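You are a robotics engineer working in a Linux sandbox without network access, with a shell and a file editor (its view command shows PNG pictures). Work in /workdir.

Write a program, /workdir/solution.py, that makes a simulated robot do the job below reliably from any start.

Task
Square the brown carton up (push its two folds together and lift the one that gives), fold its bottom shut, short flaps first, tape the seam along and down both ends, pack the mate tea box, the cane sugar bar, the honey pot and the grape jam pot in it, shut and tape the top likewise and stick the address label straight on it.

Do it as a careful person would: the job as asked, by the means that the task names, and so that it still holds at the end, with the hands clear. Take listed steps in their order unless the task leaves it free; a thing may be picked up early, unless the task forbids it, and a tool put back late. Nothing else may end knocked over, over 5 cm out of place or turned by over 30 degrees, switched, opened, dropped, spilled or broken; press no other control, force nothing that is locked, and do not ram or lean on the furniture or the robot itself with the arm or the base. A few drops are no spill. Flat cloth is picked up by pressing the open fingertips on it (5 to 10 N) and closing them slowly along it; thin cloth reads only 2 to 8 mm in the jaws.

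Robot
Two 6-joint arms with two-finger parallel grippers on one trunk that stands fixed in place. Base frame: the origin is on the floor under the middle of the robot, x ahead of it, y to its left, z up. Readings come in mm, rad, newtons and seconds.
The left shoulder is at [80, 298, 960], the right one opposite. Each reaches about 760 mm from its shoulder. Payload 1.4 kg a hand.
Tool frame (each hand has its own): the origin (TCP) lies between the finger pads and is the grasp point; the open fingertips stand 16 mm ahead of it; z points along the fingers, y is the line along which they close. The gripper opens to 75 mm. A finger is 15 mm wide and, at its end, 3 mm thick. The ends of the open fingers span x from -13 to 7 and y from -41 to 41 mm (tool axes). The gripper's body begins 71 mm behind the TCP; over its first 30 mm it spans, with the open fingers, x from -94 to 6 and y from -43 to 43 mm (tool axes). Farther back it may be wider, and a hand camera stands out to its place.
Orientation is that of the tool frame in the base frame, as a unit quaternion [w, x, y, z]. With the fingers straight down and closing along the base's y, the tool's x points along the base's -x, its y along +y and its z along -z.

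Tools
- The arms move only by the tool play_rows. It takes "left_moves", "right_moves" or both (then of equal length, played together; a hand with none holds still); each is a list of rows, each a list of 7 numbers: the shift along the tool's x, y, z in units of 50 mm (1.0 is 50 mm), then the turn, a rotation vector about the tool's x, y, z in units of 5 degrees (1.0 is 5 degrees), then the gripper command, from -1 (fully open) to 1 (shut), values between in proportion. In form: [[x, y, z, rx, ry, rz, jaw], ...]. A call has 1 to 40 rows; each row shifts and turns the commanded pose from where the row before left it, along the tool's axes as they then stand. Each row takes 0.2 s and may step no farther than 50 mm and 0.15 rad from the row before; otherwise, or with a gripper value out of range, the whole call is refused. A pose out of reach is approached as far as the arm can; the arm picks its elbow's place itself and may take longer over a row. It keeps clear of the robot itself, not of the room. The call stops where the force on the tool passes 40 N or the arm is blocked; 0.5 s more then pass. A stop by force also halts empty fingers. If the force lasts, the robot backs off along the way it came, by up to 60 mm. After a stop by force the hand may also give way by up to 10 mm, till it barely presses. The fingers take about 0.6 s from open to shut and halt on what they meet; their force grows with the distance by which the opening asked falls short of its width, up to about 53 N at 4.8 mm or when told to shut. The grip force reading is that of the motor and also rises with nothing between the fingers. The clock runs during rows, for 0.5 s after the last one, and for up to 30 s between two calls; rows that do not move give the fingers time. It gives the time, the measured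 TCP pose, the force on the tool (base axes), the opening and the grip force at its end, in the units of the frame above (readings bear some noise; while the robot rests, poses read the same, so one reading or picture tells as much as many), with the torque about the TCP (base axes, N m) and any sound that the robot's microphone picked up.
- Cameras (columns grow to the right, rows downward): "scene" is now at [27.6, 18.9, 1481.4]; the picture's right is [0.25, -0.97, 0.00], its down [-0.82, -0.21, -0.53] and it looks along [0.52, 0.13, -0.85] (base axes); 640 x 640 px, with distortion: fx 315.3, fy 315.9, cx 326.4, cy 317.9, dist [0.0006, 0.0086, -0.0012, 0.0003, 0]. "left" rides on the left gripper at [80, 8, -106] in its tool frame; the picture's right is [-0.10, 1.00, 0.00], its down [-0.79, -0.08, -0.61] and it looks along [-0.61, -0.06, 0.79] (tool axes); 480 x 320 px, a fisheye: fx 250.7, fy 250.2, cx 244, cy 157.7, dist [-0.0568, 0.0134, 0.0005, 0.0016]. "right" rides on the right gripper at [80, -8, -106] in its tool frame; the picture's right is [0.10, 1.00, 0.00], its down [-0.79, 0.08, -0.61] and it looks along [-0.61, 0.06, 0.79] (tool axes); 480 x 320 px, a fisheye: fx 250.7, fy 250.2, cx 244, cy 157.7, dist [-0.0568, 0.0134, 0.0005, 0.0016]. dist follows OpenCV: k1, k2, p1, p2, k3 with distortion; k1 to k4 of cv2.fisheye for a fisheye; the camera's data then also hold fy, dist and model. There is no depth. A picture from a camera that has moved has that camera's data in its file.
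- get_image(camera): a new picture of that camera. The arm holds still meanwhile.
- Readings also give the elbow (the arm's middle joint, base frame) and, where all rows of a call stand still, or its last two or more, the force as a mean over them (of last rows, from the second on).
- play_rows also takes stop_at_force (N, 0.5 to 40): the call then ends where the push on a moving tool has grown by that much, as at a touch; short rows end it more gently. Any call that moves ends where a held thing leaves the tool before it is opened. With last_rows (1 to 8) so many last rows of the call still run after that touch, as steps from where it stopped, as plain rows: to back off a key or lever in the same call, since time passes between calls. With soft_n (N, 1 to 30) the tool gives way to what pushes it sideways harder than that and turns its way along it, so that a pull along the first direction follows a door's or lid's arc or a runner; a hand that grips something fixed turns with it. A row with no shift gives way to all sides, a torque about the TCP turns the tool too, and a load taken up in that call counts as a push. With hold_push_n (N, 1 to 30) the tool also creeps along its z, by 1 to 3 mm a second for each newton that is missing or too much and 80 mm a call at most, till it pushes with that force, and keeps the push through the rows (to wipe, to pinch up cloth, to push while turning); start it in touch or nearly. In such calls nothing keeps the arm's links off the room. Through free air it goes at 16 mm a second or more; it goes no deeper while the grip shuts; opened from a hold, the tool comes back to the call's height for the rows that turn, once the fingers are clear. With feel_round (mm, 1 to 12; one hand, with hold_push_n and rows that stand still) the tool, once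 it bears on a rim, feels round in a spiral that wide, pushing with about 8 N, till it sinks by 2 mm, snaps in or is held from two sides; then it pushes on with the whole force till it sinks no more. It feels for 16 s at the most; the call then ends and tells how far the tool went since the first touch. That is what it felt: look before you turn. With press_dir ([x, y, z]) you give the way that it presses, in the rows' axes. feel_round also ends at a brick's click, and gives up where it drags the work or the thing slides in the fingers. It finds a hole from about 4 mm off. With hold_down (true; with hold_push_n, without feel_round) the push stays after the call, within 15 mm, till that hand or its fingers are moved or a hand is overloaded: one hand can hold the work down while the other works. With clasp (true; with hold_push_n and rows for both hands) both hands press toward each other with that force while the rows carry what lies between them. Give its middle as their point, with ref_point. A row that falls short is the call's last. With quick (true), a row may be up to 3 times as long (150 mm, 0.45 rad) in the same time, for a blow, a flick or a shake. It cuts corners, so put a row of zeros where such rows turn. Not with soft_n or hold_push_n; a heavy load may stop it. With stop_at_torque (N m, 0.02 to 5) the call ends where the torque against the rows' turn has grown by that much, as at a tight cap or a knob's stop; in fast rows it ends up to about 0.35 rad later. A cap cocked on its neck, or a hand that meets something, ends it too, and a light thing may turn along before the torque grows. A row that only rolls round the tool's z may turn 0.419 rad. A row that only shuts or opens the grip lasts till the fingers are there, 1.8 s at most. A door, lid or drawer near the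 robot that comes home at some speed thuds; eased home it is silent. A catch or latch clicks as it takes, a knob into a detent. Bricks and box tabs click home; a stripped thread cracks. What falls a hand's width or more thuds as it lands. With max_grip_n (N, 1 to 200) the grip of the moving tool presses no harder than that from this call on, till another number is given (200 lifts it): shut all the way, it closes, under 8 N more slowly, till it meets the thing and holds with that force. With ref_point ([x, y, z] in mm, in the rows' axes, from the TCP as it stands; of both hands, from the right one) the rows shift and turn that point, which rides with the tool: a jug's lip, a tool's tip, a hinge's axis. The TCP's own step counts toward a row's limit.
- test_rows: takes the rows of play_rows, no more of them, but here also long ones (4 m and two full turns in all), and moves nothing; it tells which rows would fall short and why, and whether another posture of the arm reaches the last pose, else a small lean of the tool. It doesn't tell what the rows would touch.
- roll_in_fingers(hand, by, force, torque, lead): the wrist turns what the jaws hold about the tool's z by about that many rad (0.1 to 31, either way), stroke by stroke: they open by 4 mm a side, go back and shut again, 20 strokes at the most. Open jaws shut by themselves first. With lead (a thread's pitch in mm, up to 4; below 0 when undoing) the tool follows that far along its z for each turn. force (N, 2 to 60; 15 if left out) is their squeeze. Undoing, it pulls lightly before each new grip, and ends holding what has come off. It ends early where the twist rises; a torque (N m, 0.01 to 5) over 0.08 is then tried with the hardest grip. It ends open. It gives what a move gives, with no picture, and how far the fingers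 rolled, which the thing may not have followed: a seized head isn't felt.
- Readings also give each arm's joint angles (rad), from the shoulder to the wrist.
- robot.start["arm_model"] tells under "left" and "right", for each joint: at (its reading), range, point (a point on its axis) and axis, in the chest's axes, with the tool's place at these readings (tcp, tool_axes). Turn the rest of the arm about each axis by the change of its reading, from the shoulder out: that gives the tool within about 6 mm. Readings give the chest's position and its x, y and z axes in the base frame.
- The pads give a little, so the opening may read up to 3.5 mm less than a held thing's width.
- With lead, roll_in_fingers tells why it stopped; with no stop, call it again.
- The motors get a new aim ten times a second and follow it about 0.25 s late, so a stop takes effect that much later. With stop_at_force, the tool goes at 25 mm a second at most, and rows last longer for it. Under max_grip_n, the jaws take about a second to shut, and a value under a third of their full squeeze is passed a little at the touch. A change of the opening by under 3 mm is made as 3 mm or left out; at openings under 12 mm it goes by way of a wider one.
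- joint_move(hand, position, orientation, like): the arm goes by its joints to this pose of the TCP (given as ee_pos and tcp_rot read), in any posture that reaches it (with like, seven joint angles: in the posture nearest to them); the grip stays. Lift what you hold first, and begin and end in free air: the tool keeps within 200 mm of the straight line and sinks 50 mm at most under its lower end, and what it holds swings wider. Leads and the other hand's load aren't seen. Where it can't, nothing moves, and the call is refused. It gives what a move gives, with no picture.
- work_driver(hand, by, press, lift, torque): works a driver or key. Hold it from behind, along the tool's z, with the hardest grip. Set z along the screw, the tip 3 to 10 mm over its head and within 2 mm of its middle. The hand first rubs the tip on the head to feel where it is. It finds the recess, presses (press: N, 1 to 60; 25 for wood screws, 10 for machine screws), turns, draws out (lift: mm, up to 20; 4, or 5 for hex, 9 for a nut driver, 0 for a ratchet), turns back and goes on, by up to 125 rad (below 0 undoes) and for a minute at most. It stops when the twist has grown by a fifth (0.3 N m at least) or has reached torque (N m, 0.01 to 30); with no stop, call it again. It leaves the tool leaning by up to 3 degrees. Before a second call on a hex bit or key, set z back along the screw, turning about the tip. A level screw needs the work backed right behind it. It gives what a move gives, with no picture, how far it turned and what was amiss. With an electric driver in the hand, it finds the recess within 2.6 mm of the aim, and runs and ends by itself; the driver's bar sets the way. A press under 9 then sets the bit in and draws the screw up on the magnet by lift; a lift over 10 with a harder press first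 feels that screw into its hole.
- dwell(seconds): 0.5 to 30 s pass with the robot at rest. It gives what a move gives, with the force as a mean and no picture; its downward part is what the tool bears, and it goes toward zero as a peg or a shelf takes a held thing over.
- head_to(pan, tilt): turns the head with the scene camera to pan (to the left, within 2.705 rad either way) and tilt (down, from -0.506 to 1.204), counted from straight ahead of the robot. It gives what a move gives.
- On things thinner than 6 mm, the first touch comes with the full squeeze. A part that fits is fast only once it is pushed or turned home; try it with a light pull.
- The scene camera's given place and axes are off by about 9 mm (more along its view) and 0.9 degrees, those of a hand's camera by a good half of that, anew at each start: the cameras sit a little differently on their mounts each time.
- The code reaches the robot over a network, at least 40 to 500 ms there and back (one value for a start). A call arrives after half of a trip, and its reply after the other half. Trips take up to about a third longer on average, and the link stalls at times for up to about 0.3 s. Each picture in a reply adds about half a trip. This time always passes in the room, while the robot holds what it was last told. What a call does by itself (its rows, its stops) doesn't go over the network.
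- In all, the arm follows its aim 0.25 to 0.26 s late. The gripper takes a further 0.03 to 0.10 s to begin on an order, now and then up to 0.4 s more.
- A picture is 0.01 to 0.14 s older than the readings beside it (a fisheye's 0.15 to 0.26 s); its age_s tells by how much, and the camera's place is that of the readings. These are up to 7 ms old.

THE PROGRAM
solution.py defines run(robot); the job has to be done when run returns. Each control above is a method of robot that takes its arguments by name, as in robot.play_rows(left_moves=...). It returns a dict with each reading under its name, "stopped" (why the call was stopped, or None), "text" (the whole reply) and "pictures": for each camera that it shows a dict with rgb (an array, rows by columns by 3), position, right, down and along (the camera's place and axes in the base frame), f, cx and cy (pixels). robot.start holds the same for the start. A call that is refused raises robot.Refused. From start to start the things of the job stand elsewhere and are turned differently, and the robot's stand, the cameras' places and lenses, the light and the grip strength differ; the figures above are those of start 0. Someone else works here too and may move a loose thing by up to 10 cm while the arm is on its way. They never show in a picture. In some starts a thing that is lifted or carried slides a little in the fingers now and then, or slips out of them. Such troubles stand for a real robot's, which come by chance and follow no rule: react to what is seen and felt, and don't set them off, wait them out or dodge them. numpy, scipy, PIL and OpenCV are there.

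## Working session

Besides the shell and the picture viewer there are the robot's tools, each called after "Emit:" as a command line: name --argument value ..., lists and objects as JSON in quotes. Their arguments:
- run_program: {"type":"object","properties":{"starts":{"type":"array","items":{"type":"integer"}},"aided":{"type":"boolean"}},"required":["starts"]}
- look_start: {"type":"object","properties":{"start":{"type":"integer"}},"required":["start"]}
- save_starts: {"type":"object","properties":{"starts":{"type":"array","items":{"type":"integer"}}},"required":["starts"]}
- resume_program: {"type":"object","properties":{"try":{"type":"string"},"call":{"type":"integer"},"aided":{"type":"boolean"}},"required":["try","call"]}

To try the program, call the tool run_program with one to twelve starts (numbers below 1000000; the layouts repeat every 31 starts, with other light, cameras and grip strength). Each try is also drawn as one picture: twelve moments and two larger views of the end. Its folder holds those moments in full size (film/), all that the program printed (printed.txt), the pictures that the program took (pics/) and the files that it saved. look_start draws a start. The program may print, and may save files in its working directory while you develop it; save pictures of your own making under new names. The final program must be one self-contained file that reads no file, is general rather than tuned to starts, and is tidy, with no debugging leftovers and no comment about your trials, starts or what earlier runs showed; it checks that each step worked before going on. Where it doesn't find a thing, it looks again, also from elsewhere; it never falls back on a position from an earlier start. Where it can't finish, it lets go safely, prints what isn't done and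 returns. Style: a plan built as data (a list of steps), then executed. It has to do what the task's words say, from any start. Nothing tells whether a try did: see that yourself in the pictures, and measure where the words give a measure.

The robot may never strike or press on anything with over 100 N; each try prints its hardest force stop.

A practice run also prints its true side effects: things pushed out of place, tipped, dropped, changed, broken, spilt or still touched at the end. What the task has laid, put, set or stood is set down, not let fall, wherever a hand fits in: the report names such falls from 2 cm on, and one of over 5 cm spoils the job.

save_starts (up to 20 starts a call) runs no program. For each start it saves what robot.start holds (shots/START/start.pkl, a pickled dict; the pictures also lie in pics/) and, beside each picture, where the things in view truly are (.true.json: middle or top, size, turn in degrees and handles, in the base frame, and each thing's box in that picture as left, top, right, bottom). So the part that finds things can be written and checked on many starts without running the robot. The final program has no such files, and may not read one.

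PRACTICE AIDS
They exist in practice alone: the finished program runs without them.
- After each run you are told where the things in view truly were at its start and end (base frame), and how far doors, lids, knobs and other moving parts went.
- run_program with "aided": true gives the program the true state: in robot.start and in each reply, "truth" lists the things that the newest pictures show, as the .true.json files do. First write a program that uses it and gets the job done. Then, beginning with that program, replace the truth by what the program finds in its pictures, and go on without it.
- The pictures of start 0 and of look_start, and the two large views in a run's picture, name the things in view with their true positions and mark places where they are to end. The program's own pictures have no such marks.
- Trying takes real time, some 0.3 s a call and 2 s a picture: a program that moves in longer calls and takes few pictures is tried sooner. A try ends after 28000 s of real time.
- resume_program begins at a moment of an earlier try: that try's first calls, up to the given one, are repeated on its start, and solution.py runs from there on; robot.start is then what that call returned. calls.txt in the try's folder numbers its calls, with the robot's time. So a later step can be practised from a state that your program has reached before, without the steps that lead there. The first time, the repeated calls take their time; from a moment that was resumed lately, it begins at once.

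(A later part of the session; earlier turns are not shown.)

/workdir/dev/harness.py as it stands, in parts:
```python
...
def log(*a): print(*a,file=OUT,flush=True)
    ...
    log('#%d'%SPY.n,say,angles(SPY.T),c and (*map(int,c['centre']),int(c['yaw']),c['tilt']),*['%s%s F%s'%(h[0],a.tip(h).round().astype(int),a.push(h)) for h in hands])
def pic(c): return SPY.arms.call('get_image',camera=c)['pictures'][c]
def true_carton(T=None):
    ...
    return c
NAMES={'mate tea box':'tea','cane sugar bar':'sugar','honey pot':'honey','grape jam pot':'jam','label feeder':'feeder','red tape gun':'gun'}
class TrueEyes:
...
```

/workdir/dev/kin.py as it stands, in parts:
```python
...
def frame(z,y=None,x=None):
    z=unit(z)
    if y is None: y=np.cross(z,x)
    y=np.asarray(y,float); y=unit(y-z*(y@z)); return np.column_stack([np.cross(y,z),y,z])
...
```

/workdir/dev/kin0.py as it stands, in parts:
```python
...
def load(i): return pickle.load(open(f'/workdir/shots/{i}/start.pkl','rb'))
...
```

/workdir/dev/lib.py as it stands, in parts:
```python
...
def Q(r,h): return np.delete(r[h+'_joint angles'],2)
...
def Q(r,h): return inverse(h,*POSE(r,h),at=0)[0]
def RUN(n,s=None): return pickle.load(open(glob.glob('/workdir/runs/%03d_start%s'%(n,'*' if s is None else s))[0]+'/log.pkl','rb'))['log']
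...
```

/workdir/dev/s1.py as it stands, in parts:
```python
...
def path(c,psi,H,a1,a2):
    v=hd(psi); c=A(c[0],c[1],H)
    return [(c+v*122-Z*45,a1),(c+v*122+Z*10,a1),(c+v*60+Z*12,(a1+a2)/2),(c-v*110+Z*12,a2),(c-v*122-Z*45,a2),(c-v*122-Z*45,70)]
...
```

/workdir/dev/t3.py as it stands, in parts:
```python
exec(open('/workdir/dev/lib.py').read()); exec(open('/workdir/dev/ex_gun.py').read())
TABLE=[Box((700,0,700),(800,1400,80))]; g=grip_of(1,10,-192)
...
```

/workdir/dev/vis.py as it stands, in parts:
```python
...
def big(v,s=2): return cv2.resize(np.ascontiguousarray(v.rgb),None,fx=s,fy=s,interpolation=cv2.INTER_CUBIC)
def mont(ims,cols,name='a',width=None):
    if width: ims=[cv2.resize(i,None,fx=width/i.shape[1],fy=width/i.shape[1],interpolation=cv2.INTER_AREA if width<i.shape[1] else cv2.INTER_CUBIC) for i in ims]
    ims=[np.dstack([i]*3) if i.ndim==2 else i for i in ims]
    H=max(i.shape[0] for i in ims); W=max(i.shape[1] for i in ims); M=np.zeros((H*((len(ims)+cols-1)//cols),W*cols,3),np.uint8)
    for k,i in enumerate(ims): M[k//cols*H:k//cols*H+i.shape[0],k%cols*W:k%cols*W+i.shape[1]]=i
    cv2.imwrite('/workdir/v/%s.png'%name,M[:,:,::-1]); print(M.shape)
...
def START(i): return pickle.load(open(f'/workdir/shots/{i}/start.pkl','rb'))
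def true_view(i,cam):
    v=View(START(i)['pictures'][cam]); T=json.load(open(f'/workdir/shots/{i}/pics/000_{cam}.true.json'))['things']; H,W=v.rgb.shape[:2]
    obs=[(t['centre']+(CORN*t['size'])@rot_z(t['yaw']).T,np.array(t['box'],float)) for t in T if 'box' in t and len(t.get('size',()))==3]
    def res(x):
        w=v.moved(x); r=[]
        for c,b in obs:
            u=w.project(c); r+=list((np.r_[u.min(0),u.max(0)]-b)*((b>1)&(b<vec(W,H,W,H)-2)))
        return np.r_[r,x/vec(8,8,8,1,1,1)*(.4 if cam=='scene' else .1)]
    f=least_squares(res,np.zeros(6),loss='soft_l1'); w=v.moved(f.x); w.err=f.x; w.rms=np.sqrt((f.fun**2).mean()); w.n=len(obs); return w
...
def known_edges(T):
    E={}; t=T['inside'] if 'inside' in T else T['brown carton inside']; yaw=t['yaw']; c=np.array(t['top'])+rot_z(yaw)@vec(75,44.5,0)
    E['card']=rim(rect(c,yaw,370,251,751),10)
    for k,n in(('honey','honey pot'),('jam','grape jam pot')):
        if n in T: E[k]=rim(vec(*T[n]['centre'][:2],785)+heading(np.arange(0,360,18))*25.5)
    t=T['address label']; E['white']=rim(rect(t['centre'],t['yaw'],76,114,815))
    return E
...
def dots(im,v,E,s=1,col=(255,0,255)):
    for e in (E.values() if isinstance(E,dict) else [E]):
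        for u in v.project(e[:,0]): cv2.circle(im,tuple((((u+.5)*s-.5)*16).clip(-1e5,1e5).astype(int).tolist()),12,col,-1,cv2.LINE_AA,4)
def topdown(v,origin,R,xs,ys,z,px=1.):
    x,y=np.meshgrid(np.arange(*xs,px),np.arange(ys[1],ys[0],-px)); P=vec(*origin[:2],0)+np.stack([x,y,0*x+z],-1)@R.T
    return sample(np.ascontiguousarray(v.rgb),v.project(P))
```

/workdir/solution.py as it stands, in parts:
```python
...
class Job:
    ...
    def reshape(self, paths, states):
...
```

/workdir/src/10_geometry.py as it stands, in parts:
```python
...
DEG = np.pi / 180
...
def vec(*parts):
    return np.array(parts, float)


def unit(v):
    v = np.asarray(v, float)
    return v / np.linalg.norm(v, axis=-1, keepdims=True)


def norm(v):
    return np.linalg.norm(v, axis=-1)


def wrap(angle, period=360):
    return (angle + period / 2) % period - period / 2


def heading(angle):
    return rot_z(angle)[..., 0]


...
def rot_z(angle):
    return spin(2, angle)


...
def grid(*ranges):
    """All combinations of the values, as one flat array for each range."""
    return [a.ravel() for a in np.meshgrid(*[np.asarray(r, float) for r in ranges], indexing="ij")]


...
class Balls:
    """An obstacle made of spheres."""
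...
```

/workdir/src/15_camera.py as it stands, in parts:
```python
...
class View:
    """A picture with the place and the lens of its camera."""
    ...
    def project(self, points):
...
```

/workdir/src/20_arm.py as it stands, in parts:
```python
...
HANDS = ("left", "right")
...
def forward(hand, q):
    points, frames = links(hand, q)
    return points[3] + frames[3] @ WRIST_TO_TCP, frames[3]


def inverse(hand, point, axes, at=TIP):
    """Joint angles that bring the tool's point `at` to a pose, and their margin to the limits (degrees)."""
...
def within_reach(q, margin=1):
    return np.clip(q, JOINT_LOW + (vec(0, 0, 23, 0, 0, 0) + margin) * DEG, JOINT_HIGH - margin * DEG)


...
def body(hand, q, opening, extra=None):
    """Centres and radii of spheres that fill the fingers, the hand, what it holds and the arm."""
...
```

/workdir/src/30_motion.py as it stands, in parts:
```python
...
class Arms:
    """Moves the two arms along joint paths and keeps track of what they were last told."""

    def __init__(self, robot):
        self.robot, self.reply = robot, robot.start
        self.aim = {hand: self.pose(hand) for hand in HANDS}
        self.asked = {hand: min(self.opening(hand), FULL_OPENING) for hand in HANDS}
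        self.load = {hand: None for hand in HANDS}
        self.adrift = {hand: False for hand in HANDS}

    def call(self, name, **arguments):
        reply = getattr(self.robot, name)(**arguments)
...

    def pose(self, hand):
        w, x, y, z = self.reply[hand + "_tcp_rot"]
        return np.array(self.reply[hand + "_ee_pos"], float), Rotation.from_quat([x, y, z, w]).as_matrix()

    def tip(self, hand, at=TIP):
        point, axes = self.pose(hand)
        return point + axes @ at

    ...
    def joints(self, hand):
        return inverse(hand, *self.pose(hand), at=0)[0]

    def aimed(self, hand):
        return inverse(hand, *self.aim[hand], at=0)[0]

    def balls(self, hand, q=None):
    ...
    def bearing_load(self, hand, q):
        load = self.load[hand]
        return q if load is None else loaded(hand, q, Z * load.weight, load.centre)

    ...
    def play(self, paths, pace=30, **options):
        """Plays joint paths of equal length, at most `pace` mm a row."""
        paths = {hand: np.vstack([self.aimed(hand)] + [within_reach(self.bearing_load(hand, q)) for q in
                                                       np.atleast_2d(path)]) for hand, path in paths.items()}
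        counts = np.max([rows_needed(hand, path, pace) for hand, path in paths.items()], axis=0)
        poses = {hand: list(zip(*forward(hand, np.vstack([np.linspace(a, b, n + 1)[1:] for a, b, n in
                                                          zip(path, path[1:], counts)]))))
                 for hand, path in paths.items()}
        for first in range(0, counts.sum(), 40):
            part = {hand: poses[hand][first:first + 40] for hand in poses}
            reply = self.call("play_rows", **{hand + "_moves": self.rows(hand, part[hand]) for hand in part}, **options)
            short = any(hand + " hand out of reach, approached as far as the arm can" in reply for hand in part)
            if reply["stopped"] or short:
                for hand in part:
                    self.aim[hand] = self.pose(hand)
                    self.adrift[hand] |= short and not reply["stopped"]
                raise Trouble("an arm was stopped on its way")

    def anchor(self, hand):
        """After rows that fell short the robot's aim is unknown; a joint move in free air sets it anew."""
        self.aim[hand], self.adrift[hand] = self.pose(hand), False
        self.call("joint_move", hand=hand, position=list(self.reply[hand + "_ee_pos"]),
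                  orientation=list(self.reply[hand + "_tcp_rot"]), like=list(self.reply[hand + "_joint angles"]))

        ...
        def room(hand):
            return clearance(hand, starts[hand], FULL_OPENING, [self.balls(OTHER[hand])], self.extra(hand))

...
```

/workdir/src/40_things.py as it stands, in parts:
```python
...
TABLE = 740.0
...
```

View /workdir/v/a.png

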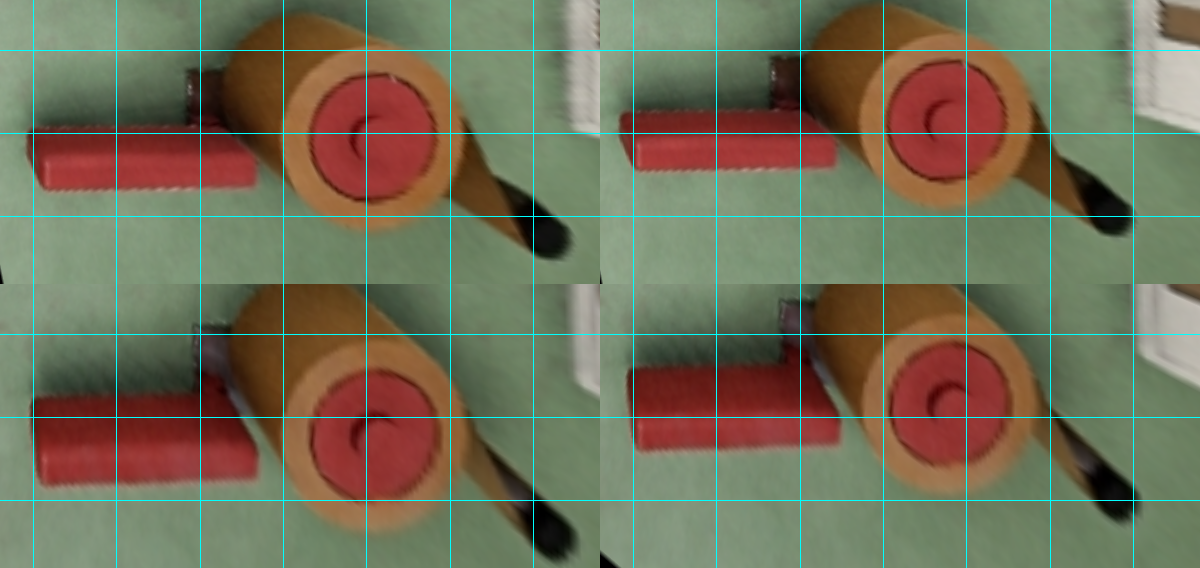

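```bash
cd /workdir; cat > src/50_vision.py <<'E'
# ---------------------------------------------------------------- finding things in pictures
# A tone is log(red / green), log(blue / green) and log(green), counted from the table's own colour.

TONES = {"table": ((0, 0, -0.25), (0.1, 0.12, 0.8)), "card": ((0.33, -0.12, -0.45), (0.13, 0.15, 0.7)),
         "white": ((0.15, 0.19, 0.3), (0.1, 0.1, 0.4)), "sugar": ((0.2, 0.04, 0.25), (0.08, 0.1, 0.25)),
         "jam": ((0.72, 0.9, -1.0), (0.3, 0.35, 0.6)), "honey": ((0.24, -0.6, 0.17), (0.13, 0.25, 0.3)),
         "tea": ((-0.3, -0.38, -0.3), (0.19, 0.24, 0.6)), "red": ((1.25, 0.15, -1.0), (0.5, 0.3, 0.7)),
         "dark": ((0.15, 0.22, -1.9), (0.25, 0.3, 0.8))}


def sample(image, pixels):
    """The picture's values at these pixels, not a number outside it."""
    flat = np.ascontiguousarray(pixels, np.float32).reshape(-1, 1, 2)
    parts = [cv2.remap(image, part, None, cv2.INTER_LINEAR, borderValue=[np.nan] * 4)
             for part in np.array_split(flat, len(flat) // 30000 + 1)]
    return np.concatenate(parts).reshape(pixels.shape[:-1] + image.shape[2:])


def tones_of(view, balls):
    """The picture's tones, not a number where these spheres hide the room."""
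    light = np.log(cv2.GaussianBlur(view.rgb.astype(np.float32), (0, 0), 0.6) + 4)
    tones = np.dstack([light[..., 0] - light[..., 1], light[..., 2] - light[..., 1], light[..., 1]])
    top = sample(tones, view.project(np.column_stack(grid(range(380, 740, 12), range(-520, 520, 12), [TABLE]))))
    green = top[(top[:, 0] < -0.04) & (top[:, 1] < -0.04) & (top[:, 2] > 4.3)]
    tones -= np.median(green, axis=0) if len(green) > 30 else vec(-0.17, -0.18, 5.14)
    hidden = np.zeros(tones.shape[:2], np.uint8)
    for part in balls:
        for ray, pixel, radius in zip(part.centres - view.position, view.project(part.centres), part.radii):
            if ray @ view.axes[:, 2] > radius + 15:
                cv2.circle(hidden, pixel.astype(int).tolist(), int(view.focal[0] * (radius + 4) / norm(ray)) + 3, 1, -1)
    tones[hidden > 0] = np.nan
    return tones


def likeness(tones, name):
    """From 0 to 1, how much each pixel has this colour."""
    middle, spread = TONES[name]
    return 1 / (1 + (((tones - np.float32(middle)) / np.float32(spread)) ** 2).sum(-1) ** 3)


def line(a, b, inside, step=8):
    """Edge points: rows of a point, the edge's direction and a direction to its inside."""
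    count = max(1, int(norm(b - a) / step))
    points = a + (b - a) * ((np.arange(count) + 0.5) / count)[:, None]
    return np.stack([points, np.tile(unit(b - a), (count, 1)), unit(inside - points)], 1)


def rim(corners, step=8):
    return np.vstack([line(a, b, np.mean(corners, 0), step) for a, b in zip(corners, np.roll(corners, -1, 0))])


def disc(middle, radius):
    return rim(middle + heading(np.arange(0, 360, 15)) * radius)


def oblong(middle, length, width):
    return rim(middle + np.array([(1, 1, 0), (-1, 1, 0), (-1, -1, 0), (1, -1, 0)]) * vec(length, width, 0) / 2)


def block(middle, size, eye):
    """The edges that bound a cuboid as it is seen from the eye."""
    half, edges = vec(*size) / 2, []
    for k, a, b in zip(*grid(range(3), (-1, 1), (-1, 1))):
        along, u, v = np.roll(np.eye(3), -int(k), 0)
        point = middle + (a * u + b * v) * half
        if a * u @ (eye - point) * (b * v @ (eye - point)) < 0:
            edges.append(line(point - along * half, point + along * half, middle))
    return np.vstack(edges)


def placed(edges, pose):
    """Edges moved to a pose on the table: x, y and yaw."""
    moved = edges @ rot_z(pose[2]).T
    moved[:, 0, :2] += pose[:2]
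    return moved


def across(view, edges):
    """Where edge points lie in the picture, and the picture's direction out of the edge."""
    at, ahead, inside = view.project(np.stack([edges[:, 0] + shift for shift in (0, edges[:, 1], edges[:, 2])]))
    out = unit((ahead - at)[:, ::-1] * vec(1, -1) + 1e-9)
    return at, out * np.where((out * (inside - at)).sum(-1) > 0, -1, 1)[:, None]


def steps_found(image, at, out, reach):
    """Across each edge point, how far off the picture's value falls most, and by how much."""
    offsets = np.arange(-reach - 1.5, reach + 1.6, 0.5)
    profile = sample(image, at[:, None] + out[:, None] * offsets[:, None])
    fall = profile[:, :-4] - profile[:, 4:]
    fall = np.nan_to_num(norm(fall) if fall.ndim == 3 else fall)
    best = (fall * np.exp(-0.5 * (offsets[2:-2] / reach) ** 2))[:, 1:-1].argmax(1) + 1
    before, peak, after = (fall[np.arange(len(at)), best + k] for k in (-1, 0, 1))
    nudge = np.clip(0.25 * (after - before) / np.maximum(2 * peak - before - after, 1e-3), -0.25, 0.25)
    return offsets[2:-2][best] + nudge, peak


def refine(model, start, spread, reaches, usable=None, first=None):
    """Fits numbers so that a model's edges lie on those in the pictures; also gives the trust in each point.

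    model(numbers) lists (view, image, edges); usable(numbers) may give a weight for each edge point."""
    numbers, spread = np.array(start if first is None else first, float), np.asarray(spread, float)
    for reach in reaches:
        found = []
        for view, image, edges in model(numbers):
            at, out = across(view, edges)
            offset, strength = steps_found(image, at, out, reach)
            found.append((at + out * offset[:, None], out, np.clip(strength * 4 - 0.6, 0, 1)))
        target, out, weight = map(np.concatenate, zip(*found))
        weight = weight * (usable(numbers) if usable else 1)

        def miss(trial):
            return ((np.vstack([view.project(edges[:, 0]) for view, _, edges in model(trial)]) - target) * out).sum(-1)

        now, change = miss(numbers), np.zeros(len(numbers))
        slope = np.column_stack([(miss(numbers + step) - now) * 50 for step in np.diag(spread / 50)])
        for _ in range(6):
            trust = weight / (1 + ((now + slope @ change) / (0.6 + reach / 4)) ** 2) ** 2
            change = -np.linalg.solve(slope.T * trust @ slope / 2 + np.eye(len(numbers)),
                                      slope.T * trust @ now / 2 + (numbers - start) / spread)
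        numbers = numbers + change * spread
    return numbers, trust


class Look:
    """How a thing looks: its colour, that round it, its size and its edges for an eye in its own frame."""

    def __init__(self, colour, ground, size, edges, period=180, solid=False):
        self.colour, self.ground, self.size, self.edges, self.period, self.solid = colour, ground, size, edges, period, solid

    def image(self, view):
        return 1 - likeness(view.tones, self.ground) if self.solid else likeness(view.tones, self.colour)

    def outline(self, view, pose):
        return self.edges((view.position - vec(*pose[:2], 0)) @ rot_z(pose[2]))

    def spot(self, view, low, high):
        """The place within these bounds where a patch of the thing's colour and size stands out most."""
        x, y = np.meshgrid(*[np.arange(a - 60, b + 60, 4.0) for a, b in zip(low, high)])
        tones = sample(view.tones, view.project(np.dstack([x, y, np.full(x.shape, TABLE + self.size[2])])))
        colour, ground = (np.nan_to_num(likeness(tones, name)) for name in (self.colour, self.ground))
        inner, outer = (int(self.size[1] / 4),) * 2, (int(self.size[0] / 4) + 12,) * 2
        score = (cv2.blur(colour, inner) + 0.3 * cv2.blur(ground - colour, outer))[15:-15, 15:-15]
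        best = np.unravel_index(score.argmax(), score.shape)
        return vec(x[15:, 15:][best], y[15:, 15:][best])

    def find(self, view, low, high):
        """The thing's pose within these bounds, and how much of its outline shows there (0 to 1)."""
        image, middle, options = self.image(view), self.spot(view, low, high), []
        shifts = np.column_stack(grid(*[np.linspace(-1, 1, 15) * (12 + self.size[1] / 6)] * 2, [0]))
        centre = vec(*middle, TABLE + self.size[2])
        moves = view.project(centre + shifts) - view.project(centre)
        for yaw in np.arange(0, self.period, 900 / self.size[0]):
            at, out = across(view, placed(self.outline(view, (*middle, yaw)), (*middle, yaw)))
            fall = sum(sample(image, at - out * d + moves[:, None]) - sample(image, at + out * d + moves[:, None])
                       for d in (1.5, 3.5))
            scores = np.nan_to_num(fall).mean(1)
            options.append((scores.max(), vec(*middle + shifts[scores.argmax(), :2], yaw)))
        pose = max(options, key=lambda option: option[0])[1]
        edges = self.outline(view, pose)
        pose, trust = refine(lambda pose: [(view, image, placed(edges, pose))], pose, (10, 10, 10), (5, 3, 2))
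        return pose, trust.mean()


def box_look(colour, *size):
    return Look(colour, "table", size, lambda eye: block(Z * (TABLE + size[2] / 2), size, eye), solid=True)


def pot_look(colour):
    return Look(colour, "table", (52, 52, 46), lambda eye: disc(Z * (TABLE + 45), 25.5), period=1)


LOOKS = {"flat": Look("card", "table", (370, 251, 11), lambda eye: oblong(Z * (TABLE + 10), 371, 252)),
         "tea": box_look("tea", 95, 52, 42), "sugar": box_look("sugar", 80, 48, 36),
         "honey": pot_look("honey"), "jam": pot_look("jam"),
         "label": Look("white", "dark", (114, 76, 75), lambda eye: oblong(Z * (TABLE + 75), 114, 76)),
         "gun": Look("red", "table", (72, 72, 57), lambda eye: np.vstack(
             [disc(Z * (TABLE + 57), 36), block(vec(-121, -30.5, TABLE + 29), (118, 19, 36), eye)]), period=360)}
WORK_AREA = (290, -620), (730, 580)


E
cat > /tmp/c.py <<'E'
import sys; sys.path.insert(0,'/workdir/dev')
from vis import *
ims=[]
def tru(T):
    o={}; t=T['inside']; o['flat']=vec(*(np.array(t['top'])+rot_z(t['yaw'])@vec(75,44.5,0))[:2],t['yaw'])
    for k,n in(('tea','mate tea box'),('sugar','cane sugar bar'),('honey','honey pot'),('jam','grape jam pot'),('label','address label')): o[k]=vec(*T[n]['centre'][:2],T[n]['yaw']+90*(k=='label'))
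    t=T['red tape gun']; o['gun']=vec(*(np.array(t['centre'])+rot_z(t['yaw'])@vec(28,9.5,0))[:2],t['yaw']); return o
for s in (8,10,16,20):
    L=[e for e in RUN(59,s) if e['name']=='get_image']; v=View(L[0]['pictures']['scene']); v.tones=tones_of(v,[]); tr=tru(L[-1]['T']); im=big(v,2); t=time.time(); o=''
    for k,l in LOOKS.items():
        p,q=l.find(v,*WORK_AREA); d=p-tr[k]; d[2]=wrap(d[2],l.period); o+='%s %s %.2f '%(k,d.round().astype(int),q); dots(im,v,placed(l.outline(v,p),p),2)
    print(s,o,'t%.1f'%(time.time()-t)); ims.append(im[420:820,240:1060])
mont(ims,2,width=650)
E
OMP_NUM_THREADS=1 python3 /tmp/c.py
```

```text
8 flat [-5 13  1] 0.66 tea [-5 13  1] 0.73 sugar [-5 15  0] 0.88 honey [-4 14  0] 0.92 jam [-5 16  0] 0.86 label [-3 15  1] 0.89 gun [ 3 20 -1] 0.45  t0.6
10 flat [-14   7   0] 0.40 tea [-10  -9   0] 0.92 sugar [-9 -5  0] 0.91 honey [-15   7   0] 0.88 jam [-19   7   0] 0.83 label [-13  -6   0] 0.94 gun [-11  13  -2] 0.47  t0.6
16 flat [7 0 0] 0.62 tea [12  2  0] 0.70 sugar [14  3 -1] 0.83 honey [4 3 0] 0.85 jam [3 6 0] 0.78 label [14  0  0] 0.79 gun [10  5 -3] 0.54  t0.6
20 flat [-8 -9 -1] 0.39 tea [-4 -3 -2] 0.84 sugar [-2 -4 -2] 0.84 honey [-10   3   0] 0.75 jam [-11   3   0] 0.71 label [-3 -5 -1] 0.96 gun [-4  8 -1] 0.48  t0.6
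(634, 1300, 3)
```

View /workdir/v/a.png

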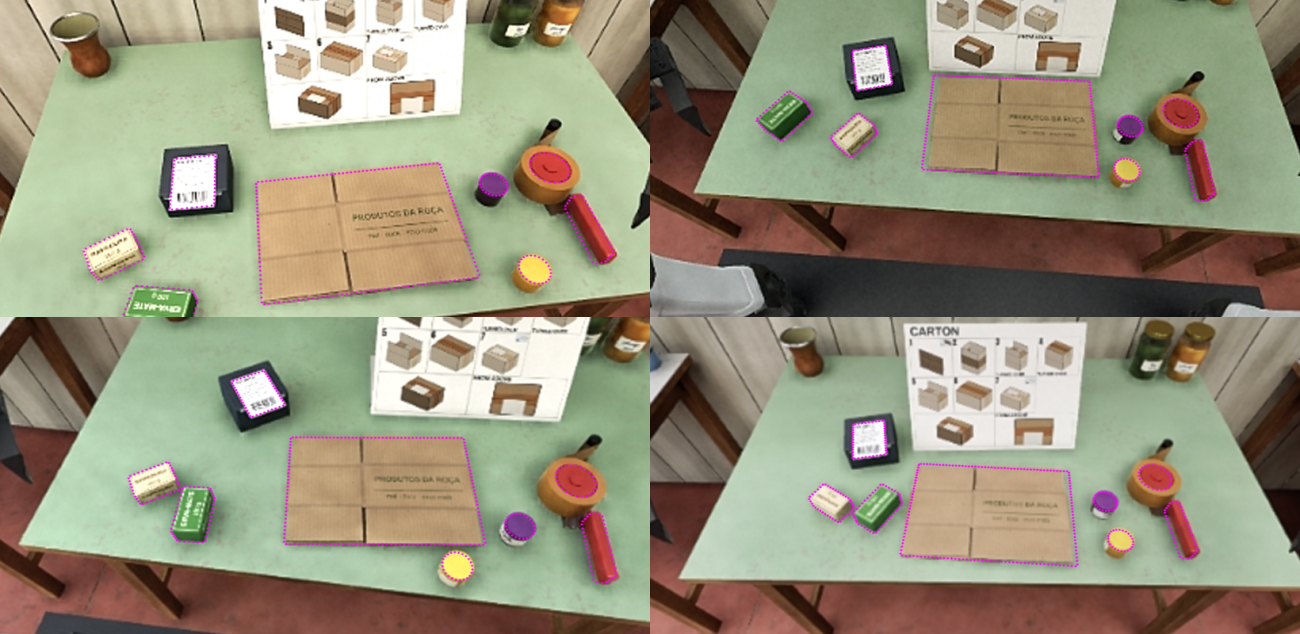

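```bash
cd /workdir; cat > /tmp/c.py <<'E'
import sys; sys.path.insert(0,'/workdir/dev')
from vis import *
ims=[]
for s in range(0,31):
    v=View(START(s)['pictures']['scene'])
    im=topdown(v,vec(0,0),rot_z(-90),(-700,700),(280,1000),740,6.).copy()
    for x in (600,700,800): cv2.line(im,(0,int((1000-x)/6)),(300,int((1000-x)/6)),(255,0,255),1)
    cv2.putText(im,str(s),(2,14),0,.5,(255,255,0),2); ims.append(im)
mont(ims,6)
E
OMP_NUM_THREADS=1 python3 /tmp/c.py
```

```text
(720, 1404, 3)
```

View /workdir/v/a.png

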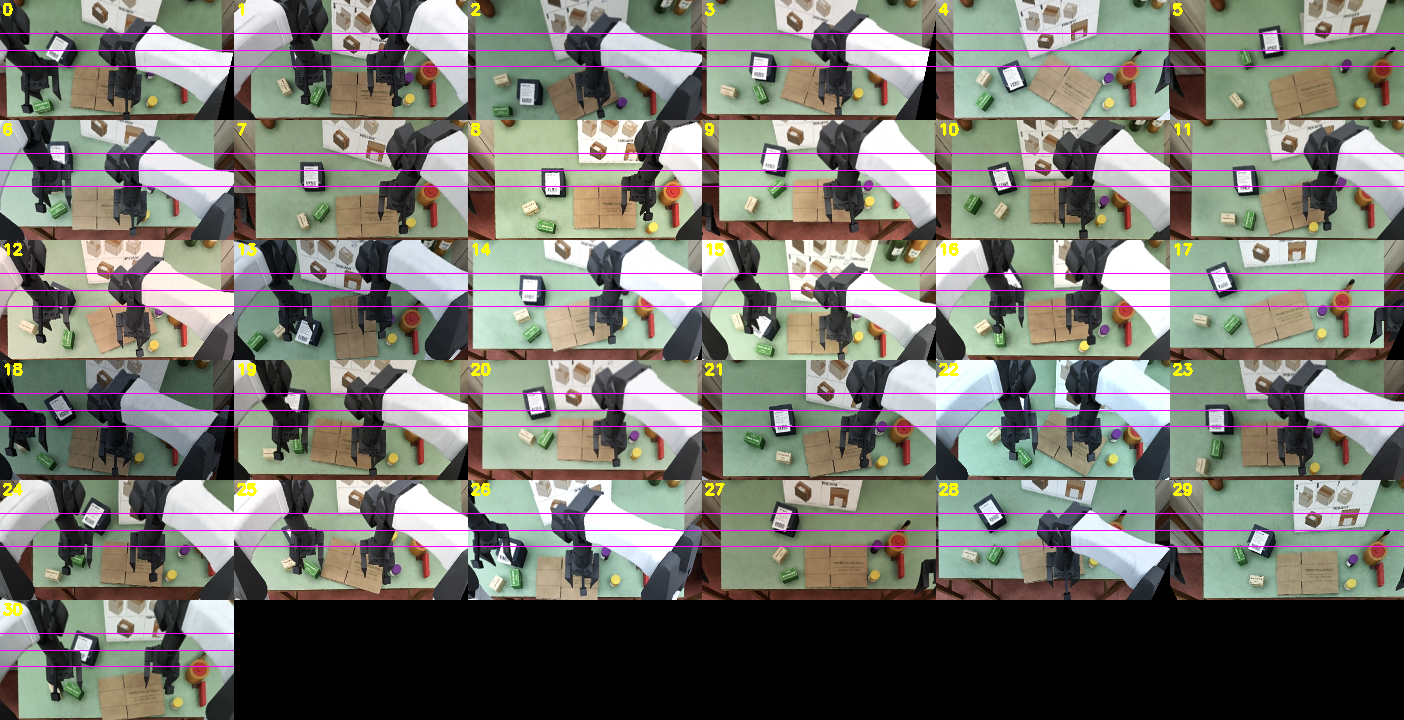

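```bash
cd /workdir; cat > /tmp/c.py <<'E'
import sys; sys.path.insert(0,'/workdir/dev')
from vis import *
ims=[]
def leaf(p):
    w,l,t=p[3:6]; up=vec(np.sin(t*DEG),0,np.cos(t*DEG))*l; b=vec(0,0,741)
    return np.array([b+Y*w/2,b-Y*w/2,b-Y*w/2+up,b+Y*w/2+up])
for s,g in ((8,(750,-50,0)),(10,(655,0,0)),(20,(690,10,0))):
    L=[e for e in RUN(59,s) if e['name']=='get_image']; E=known_edges(L[-1]['T']); V=[]
    for e in L:
        h,p=list(e['pictures'].items())[0]; v=View(p); v.tones=tones_of(v,[])
        if h!='scene' and e['n']%2: continue
        M={k:likeness(v.tones,k) for k in E}
        x,tr=refine(lambda x:[(v.moved(x),M[k],E[k]) for k in E],np.zeros(6),(10,10,10,3,3,3) if h!='scene' else (8,8,8,.6,.6,.6),(20,16,12,8,5,3,2))
        if tr.sum()>70 or h=='scene': V.append((v.moved(x),likeness(v.tones,'white')))
    def edges(p):
        c=leaf(p); return placed(np.vstack([line(a,b,c.mean(0),norm(a-b)/25.5) for a,b in zip(c,np.roll(c,-1,0))]),p)
    p,tr=refine(lambda p:[(v,m,edges(p)) for v,m in V],(*g,380,290,25),(40,40,10,40,40,10),(40,30,20,20,12,8,5,3)); print(s,p,len(V),tr.mean())
    for v,m in V[:2]: im=big(v,1); dots(im,v,edges(p)); ims.append(im[:320,-480:])
mont(ims,3,width=400)
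E
OMP_NUM_THREADS=1 python3 /tmp/c.py
```

```text
8 [746.4 -22.5  -0.5 434.6 305.2  30. ] 16 0.08780459599515161
10 [669.4 -43.1   1.4 423.1 304.9  29.4] 17 0.27755733571043123
20 [718.  -33.4   1.7 420.5 302.2  28.8] 17 0.2614698534706344
(534, 1200, 3)
```

View /workdir/v/a.png

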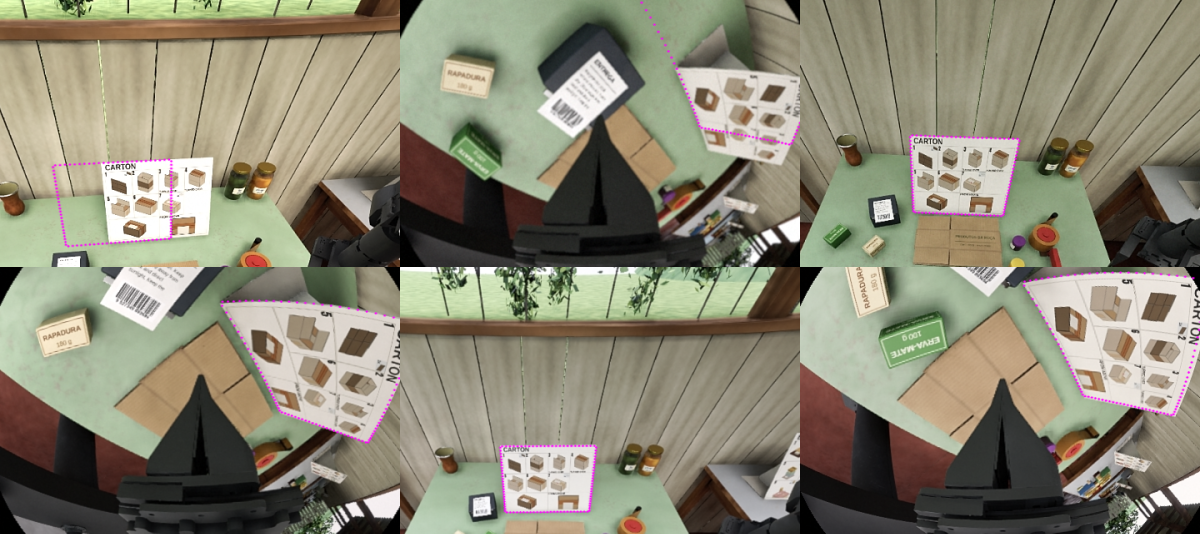

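```bash
cd /workdir; python3 - <<'E'
p='src/50_vision.py'; s=open(p).read()
s=s.replace('''edges, period=180, solid=False):
        self.colour, self.ground, self.size, self.edges, self.period, self.solid = colour, ground, size, edges, period, solid
''','''edges, turns=(0, 180), solid=False):
        self.colour, self.ground, self.size, self.edges, self.turns, self.solid = colour, ground, size, edges, turns, solid
''').replace("np.arange(0, self.period, 900","np.arange(*self.turns, 900").replace("period=1)","turns=(0, 1))").replace("period=360)}",'''turns=(0, 360)),
         "leaflet": Look("white", "table", (422, 400, 132), lambda eye: rim(
             vec(0, 0, TABLE + 132) + np.outer((-1, -1, 1, 1), (75, 0, 131)) + np.outer((1, -1, -1, 1), Y * 211)), (-35, 35))}''')
s=s.replace("WORK_AREA = (290, -620), (730, 580)","WORK_AREA, BACK_AREA = ((290, -620), (730, 580)), ((690, -400), (960, 300))")
open(p,'w').write(s)
p='src/30_motion.py'; s=open(p).read()
s=s.replace('''        self.aim = {hand: self.pose(hand) for hand in HANDS}
''','''        self.offset = {hand: np.zeros(6) for hand in HANDS}
        self.aim = {hand: self.read(hand) for hand in HANDS}
''').replace('''    def pose(self, hand):
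        w, x''','''    def read(self, hand):
        w, x''').replace('''    def tip(self''','''    def pose(self, hand):
        return forward(hand, self.joints(hand))

    def tip(self''').replace("inverse(hand, *self.pose(hand), at=0)[0]\n","inverse(hand, *self.read(hand), at=0)[0] + self.offset[hand]\n").replace("inverse(hand, *self.aim[hand], at=0)[0]\n","inverse(hand, *self.aim[hand], at=0)[0] + self.offset[hand]\n")
s=s.replace('''np.vstack([self.aimed(hand)] + [within_reach(self.bearing_load(hand, q)) for q in
                                                       np.atleast_2d(path)]) for hand, path in paths.items()}''','''np.vstack([self.aimed(hand) - self.offset[hand]] + [
            within_reach(self.bearing_load(hand, q) - self.offset[hand]) for q in np.atleast_2d(path)])
            for hand, path in paths.items()}''').replace("self.aim[hand] = self.pose(hand)","self.aim[hand] = self.read(hand)").replace("self.adrift[hand] = self.pose(hand), False","self.adrift[hand] = self.read(hand), False")
s=s.replace('''"""Moves the two arms along joint paths and keeps track of what they were last told."""''','''"""Moves the two arms along joint paths and keeps track of what they were last told.

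    The true joint angles differ from those read and commanded by `offset`."""''')
open(p,'w').write(s)
E
cat >> dev/vis.py <<'E'
TN={'tea':'mate tea box','sugar':'cane sugar bar','honey':'honey pot','jam':'grape jam pot','label':'address label','gun':'red tape gun'}
def tru(T):
    o={}; t=T.get('inside') or T.get('brown carton inside')
    if t: o['flat']=vec(*(np.array(t['top'])+rot_z(t['yaw'])@vec(75,44.5,0))[:2],t['yaw'])
    for k,n in TN.items():
        if n in T: o[k]=vec(*(T[n]['centre']+rot_z(T[n]['yaw'])@vec(28,9.5,0)*(k=='gun'))[:2],T[n]['yaw']+90*(k=='label'))
    return o
def perr(k,p,t): d=p-t; d[2]=wrap(d[2],{'gun':360,'honey':.01,'jam':.01}.get(k,180)); return d
E
cat > /tmp/c.py <<'E'
import sys; sys.path.insert(0,'/workdir/dev')
from vis import *
ims=[]
for s in range(31):
    S=START(s); v=View(S['pictures']['scene']); v.tones=tones_of(v,[Balls(*body(h,Q(S,h),75)) for h in HANDS]); T={t['name']:t for t in json.load(open(f'/workdir/shots/{s}/pics/000_scene.true.json'))['things'] if 'box' in t or 'inside' in t['name']}; tr=tru(T); im=big(v,1); o=''
    im[np.isnan(v.tones[...,0])]//=2
    for k,l in LOOKS.items():
        p,q=l.find(v,*(BACK_AREA if k=='leaflet' else WORK_AREA)); dots(im,v,placed(l.outline(v,p),p))
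        if k in tr: o+='%s %d/%d '%(k[:2],norm(perr(k,p,tr[k])),q*10)
        elif k=='leaflet': o+='leaf %s/%d'%(p.round().astype(int),q*10)
    print(s,o); c=v.project(vec(600,0,800)).astype(int)
    if s in (1,4,12,13,15,18,22,26,27): ims.append(im[max(0,c[1]-130):c[1]+130,max(0,c[0]-230):c[0]+230])
mont(ims,3)
E
OMP_NUM_THREADS=1 python3 /tmp/c.py
```

```text
0 fl 12/4 te 6/5 ho 16/8 ja 439/0 la 8/6 leaf [887 -15 -17]/5
1 fl 41/3 te 18/3 su 26/5 ho 15/6 ja 17/3 la 333/2 leaf [ 987 -103  -11]/1
2 fl 121/2 te 11/7 su 9/8 ho 505/0 ja 0/8 la 7/9 leaf [1032   65   21]/1
3 fl 52/2 te 17/6 su 19/9 ho 14/9 ja 666/0 la 16/8 gu 156/0 leaf [864 116 -17]/3
4 fl 26/4 te 21/7 su 24/9 ho 28/7 ja 29/7 la 22/8 gu 34/4 leaf [794 -34  19]/6
5 fl 24/6 te 27/5 su 27/6 ho 26/8 ja 20/7 la 20/9 gu 29/4 leaf [ 841 -296    8]/5
6 fl 33/2 te 15/4 su 749/2 ho 13/3 ja 412/0 la 928/3 gu 455/0 leaf [932  -6 -16]/6
7 fl 6/4 te 7/7 su 7/8 ho 346/0 la 8/9 gu 14/4 leaf [849 -56 -17]/6
8 fl 12/5 te 14/7 su 16/9 ho 16/6 la 15/8 gu 215/1 leaf [778 -10  16]/1
9 fl 73/2 te 12/7 su 14/8 ho 7/8 ja 409/0 la 9/9 leaf [908  34   5]/4
10 fl 75/1 te 13/9 su 10/9 ho 16/8 ja 20/7 la 14/9 leaf [989  -4   3]/1
11 fl 58/3 te 5/8 su 7/9 ho 6/7 ja 13/2 la 3/8 gu 211/0 leaf [881 -99  14]/6
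12 fl 125/2 te 9/8 su 14/5 ho 4/8 ja 414/0 leaf [956 -52   5]/1
13 fl 13/5 te 59/1 su 14/4 ho 17/6 ja 416/0 la 329/3 leaf [917  96 -15]/1
14 fl 2/3 te 4/8 su 5/8 ho 419/0 ja 392/0 la 4/9 gu 206/1 leaf [912  16 -16]/4
15 fl 126/2 te 6/7 su 12/4 ho 19/6 ja 498/0 la 857/2 gu 212/0 leaf [944 -26  -3]/1
16 fl 41/3 te 89/2 su 14/7 ho 5/4 ja 6/7 la 879/1 gu 210/1 leaf [881  80 -36]/0
17 fl 8/4 te 7/8 su 9/8 ho 4/8 ja 2/7 la 6/9 gu 13/5 leaf [931  51   5]/8
18 fl 67/2 te 14/6 su 212/0 ho 8/9 la 12/7 leaf [872  49 -17]/2
19 fl 47/2 te 84/2 su 22/5 ho 16/7 la 834/0 gu 526/0 leaf [876 -97  -7]/4
20 fl 123/2 te 5/8 su 5/8 ho 9/7 ja 11/5 la 6/9 leaf [895 -21   1]/1
21 fl 113/2 te 13/6 su 9/6 ho 14/6 ja 17/7 la 13/5 gu 203/0 leaf [ 913 -143  -11]/1
22 fl 8/4 te 11/4 su 12/6 ho 8/9 ja 680/0 la 784/0 gu 789/0 leaf [1026 -343   -1]/1
23 fl 120/2 te 19/6 su 21/6 ho 12/9 ja 426/0 la 25/5 gu 144/0 leaf [869  39   1]/4
24 fl 15/4 te 41/1 su 17/7 ho 13/9 ja 379/0 la 15/8 leaf [ 890 -320   33]/0
25 fl 32/2 te 5/3 su 7/4 ho 354/0 ja 6/5 la 867/0 leaf [ 882 -134    1]/4
26 fl 118/2 te 9/7 su 7/9 ho 9/9 ja 417/0 la 895/3 leaf [870  72  20]/5
27 fl 14/7 te 15/7 su 15/9 ho 15/9 ja 17/9 la 16/8 gu 18/4 leaf [917 -18  -7]/8
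28 fl 112/1 te 18/8 su 22/9 ho 311/0 la 909/3 leaf [975 -36 -14]/8
29 fl 12/3 te 16/6 su 10/8 ho 2/7 ja 5/7 la 12/9 gu 7/4 leaf [ 781 -244    5]/5
30 fl 6/4 te 12/3 su 41/2 ho 1/8 la 344/3 leaf [797  15  17]/1
(780, 1380, 3)
```

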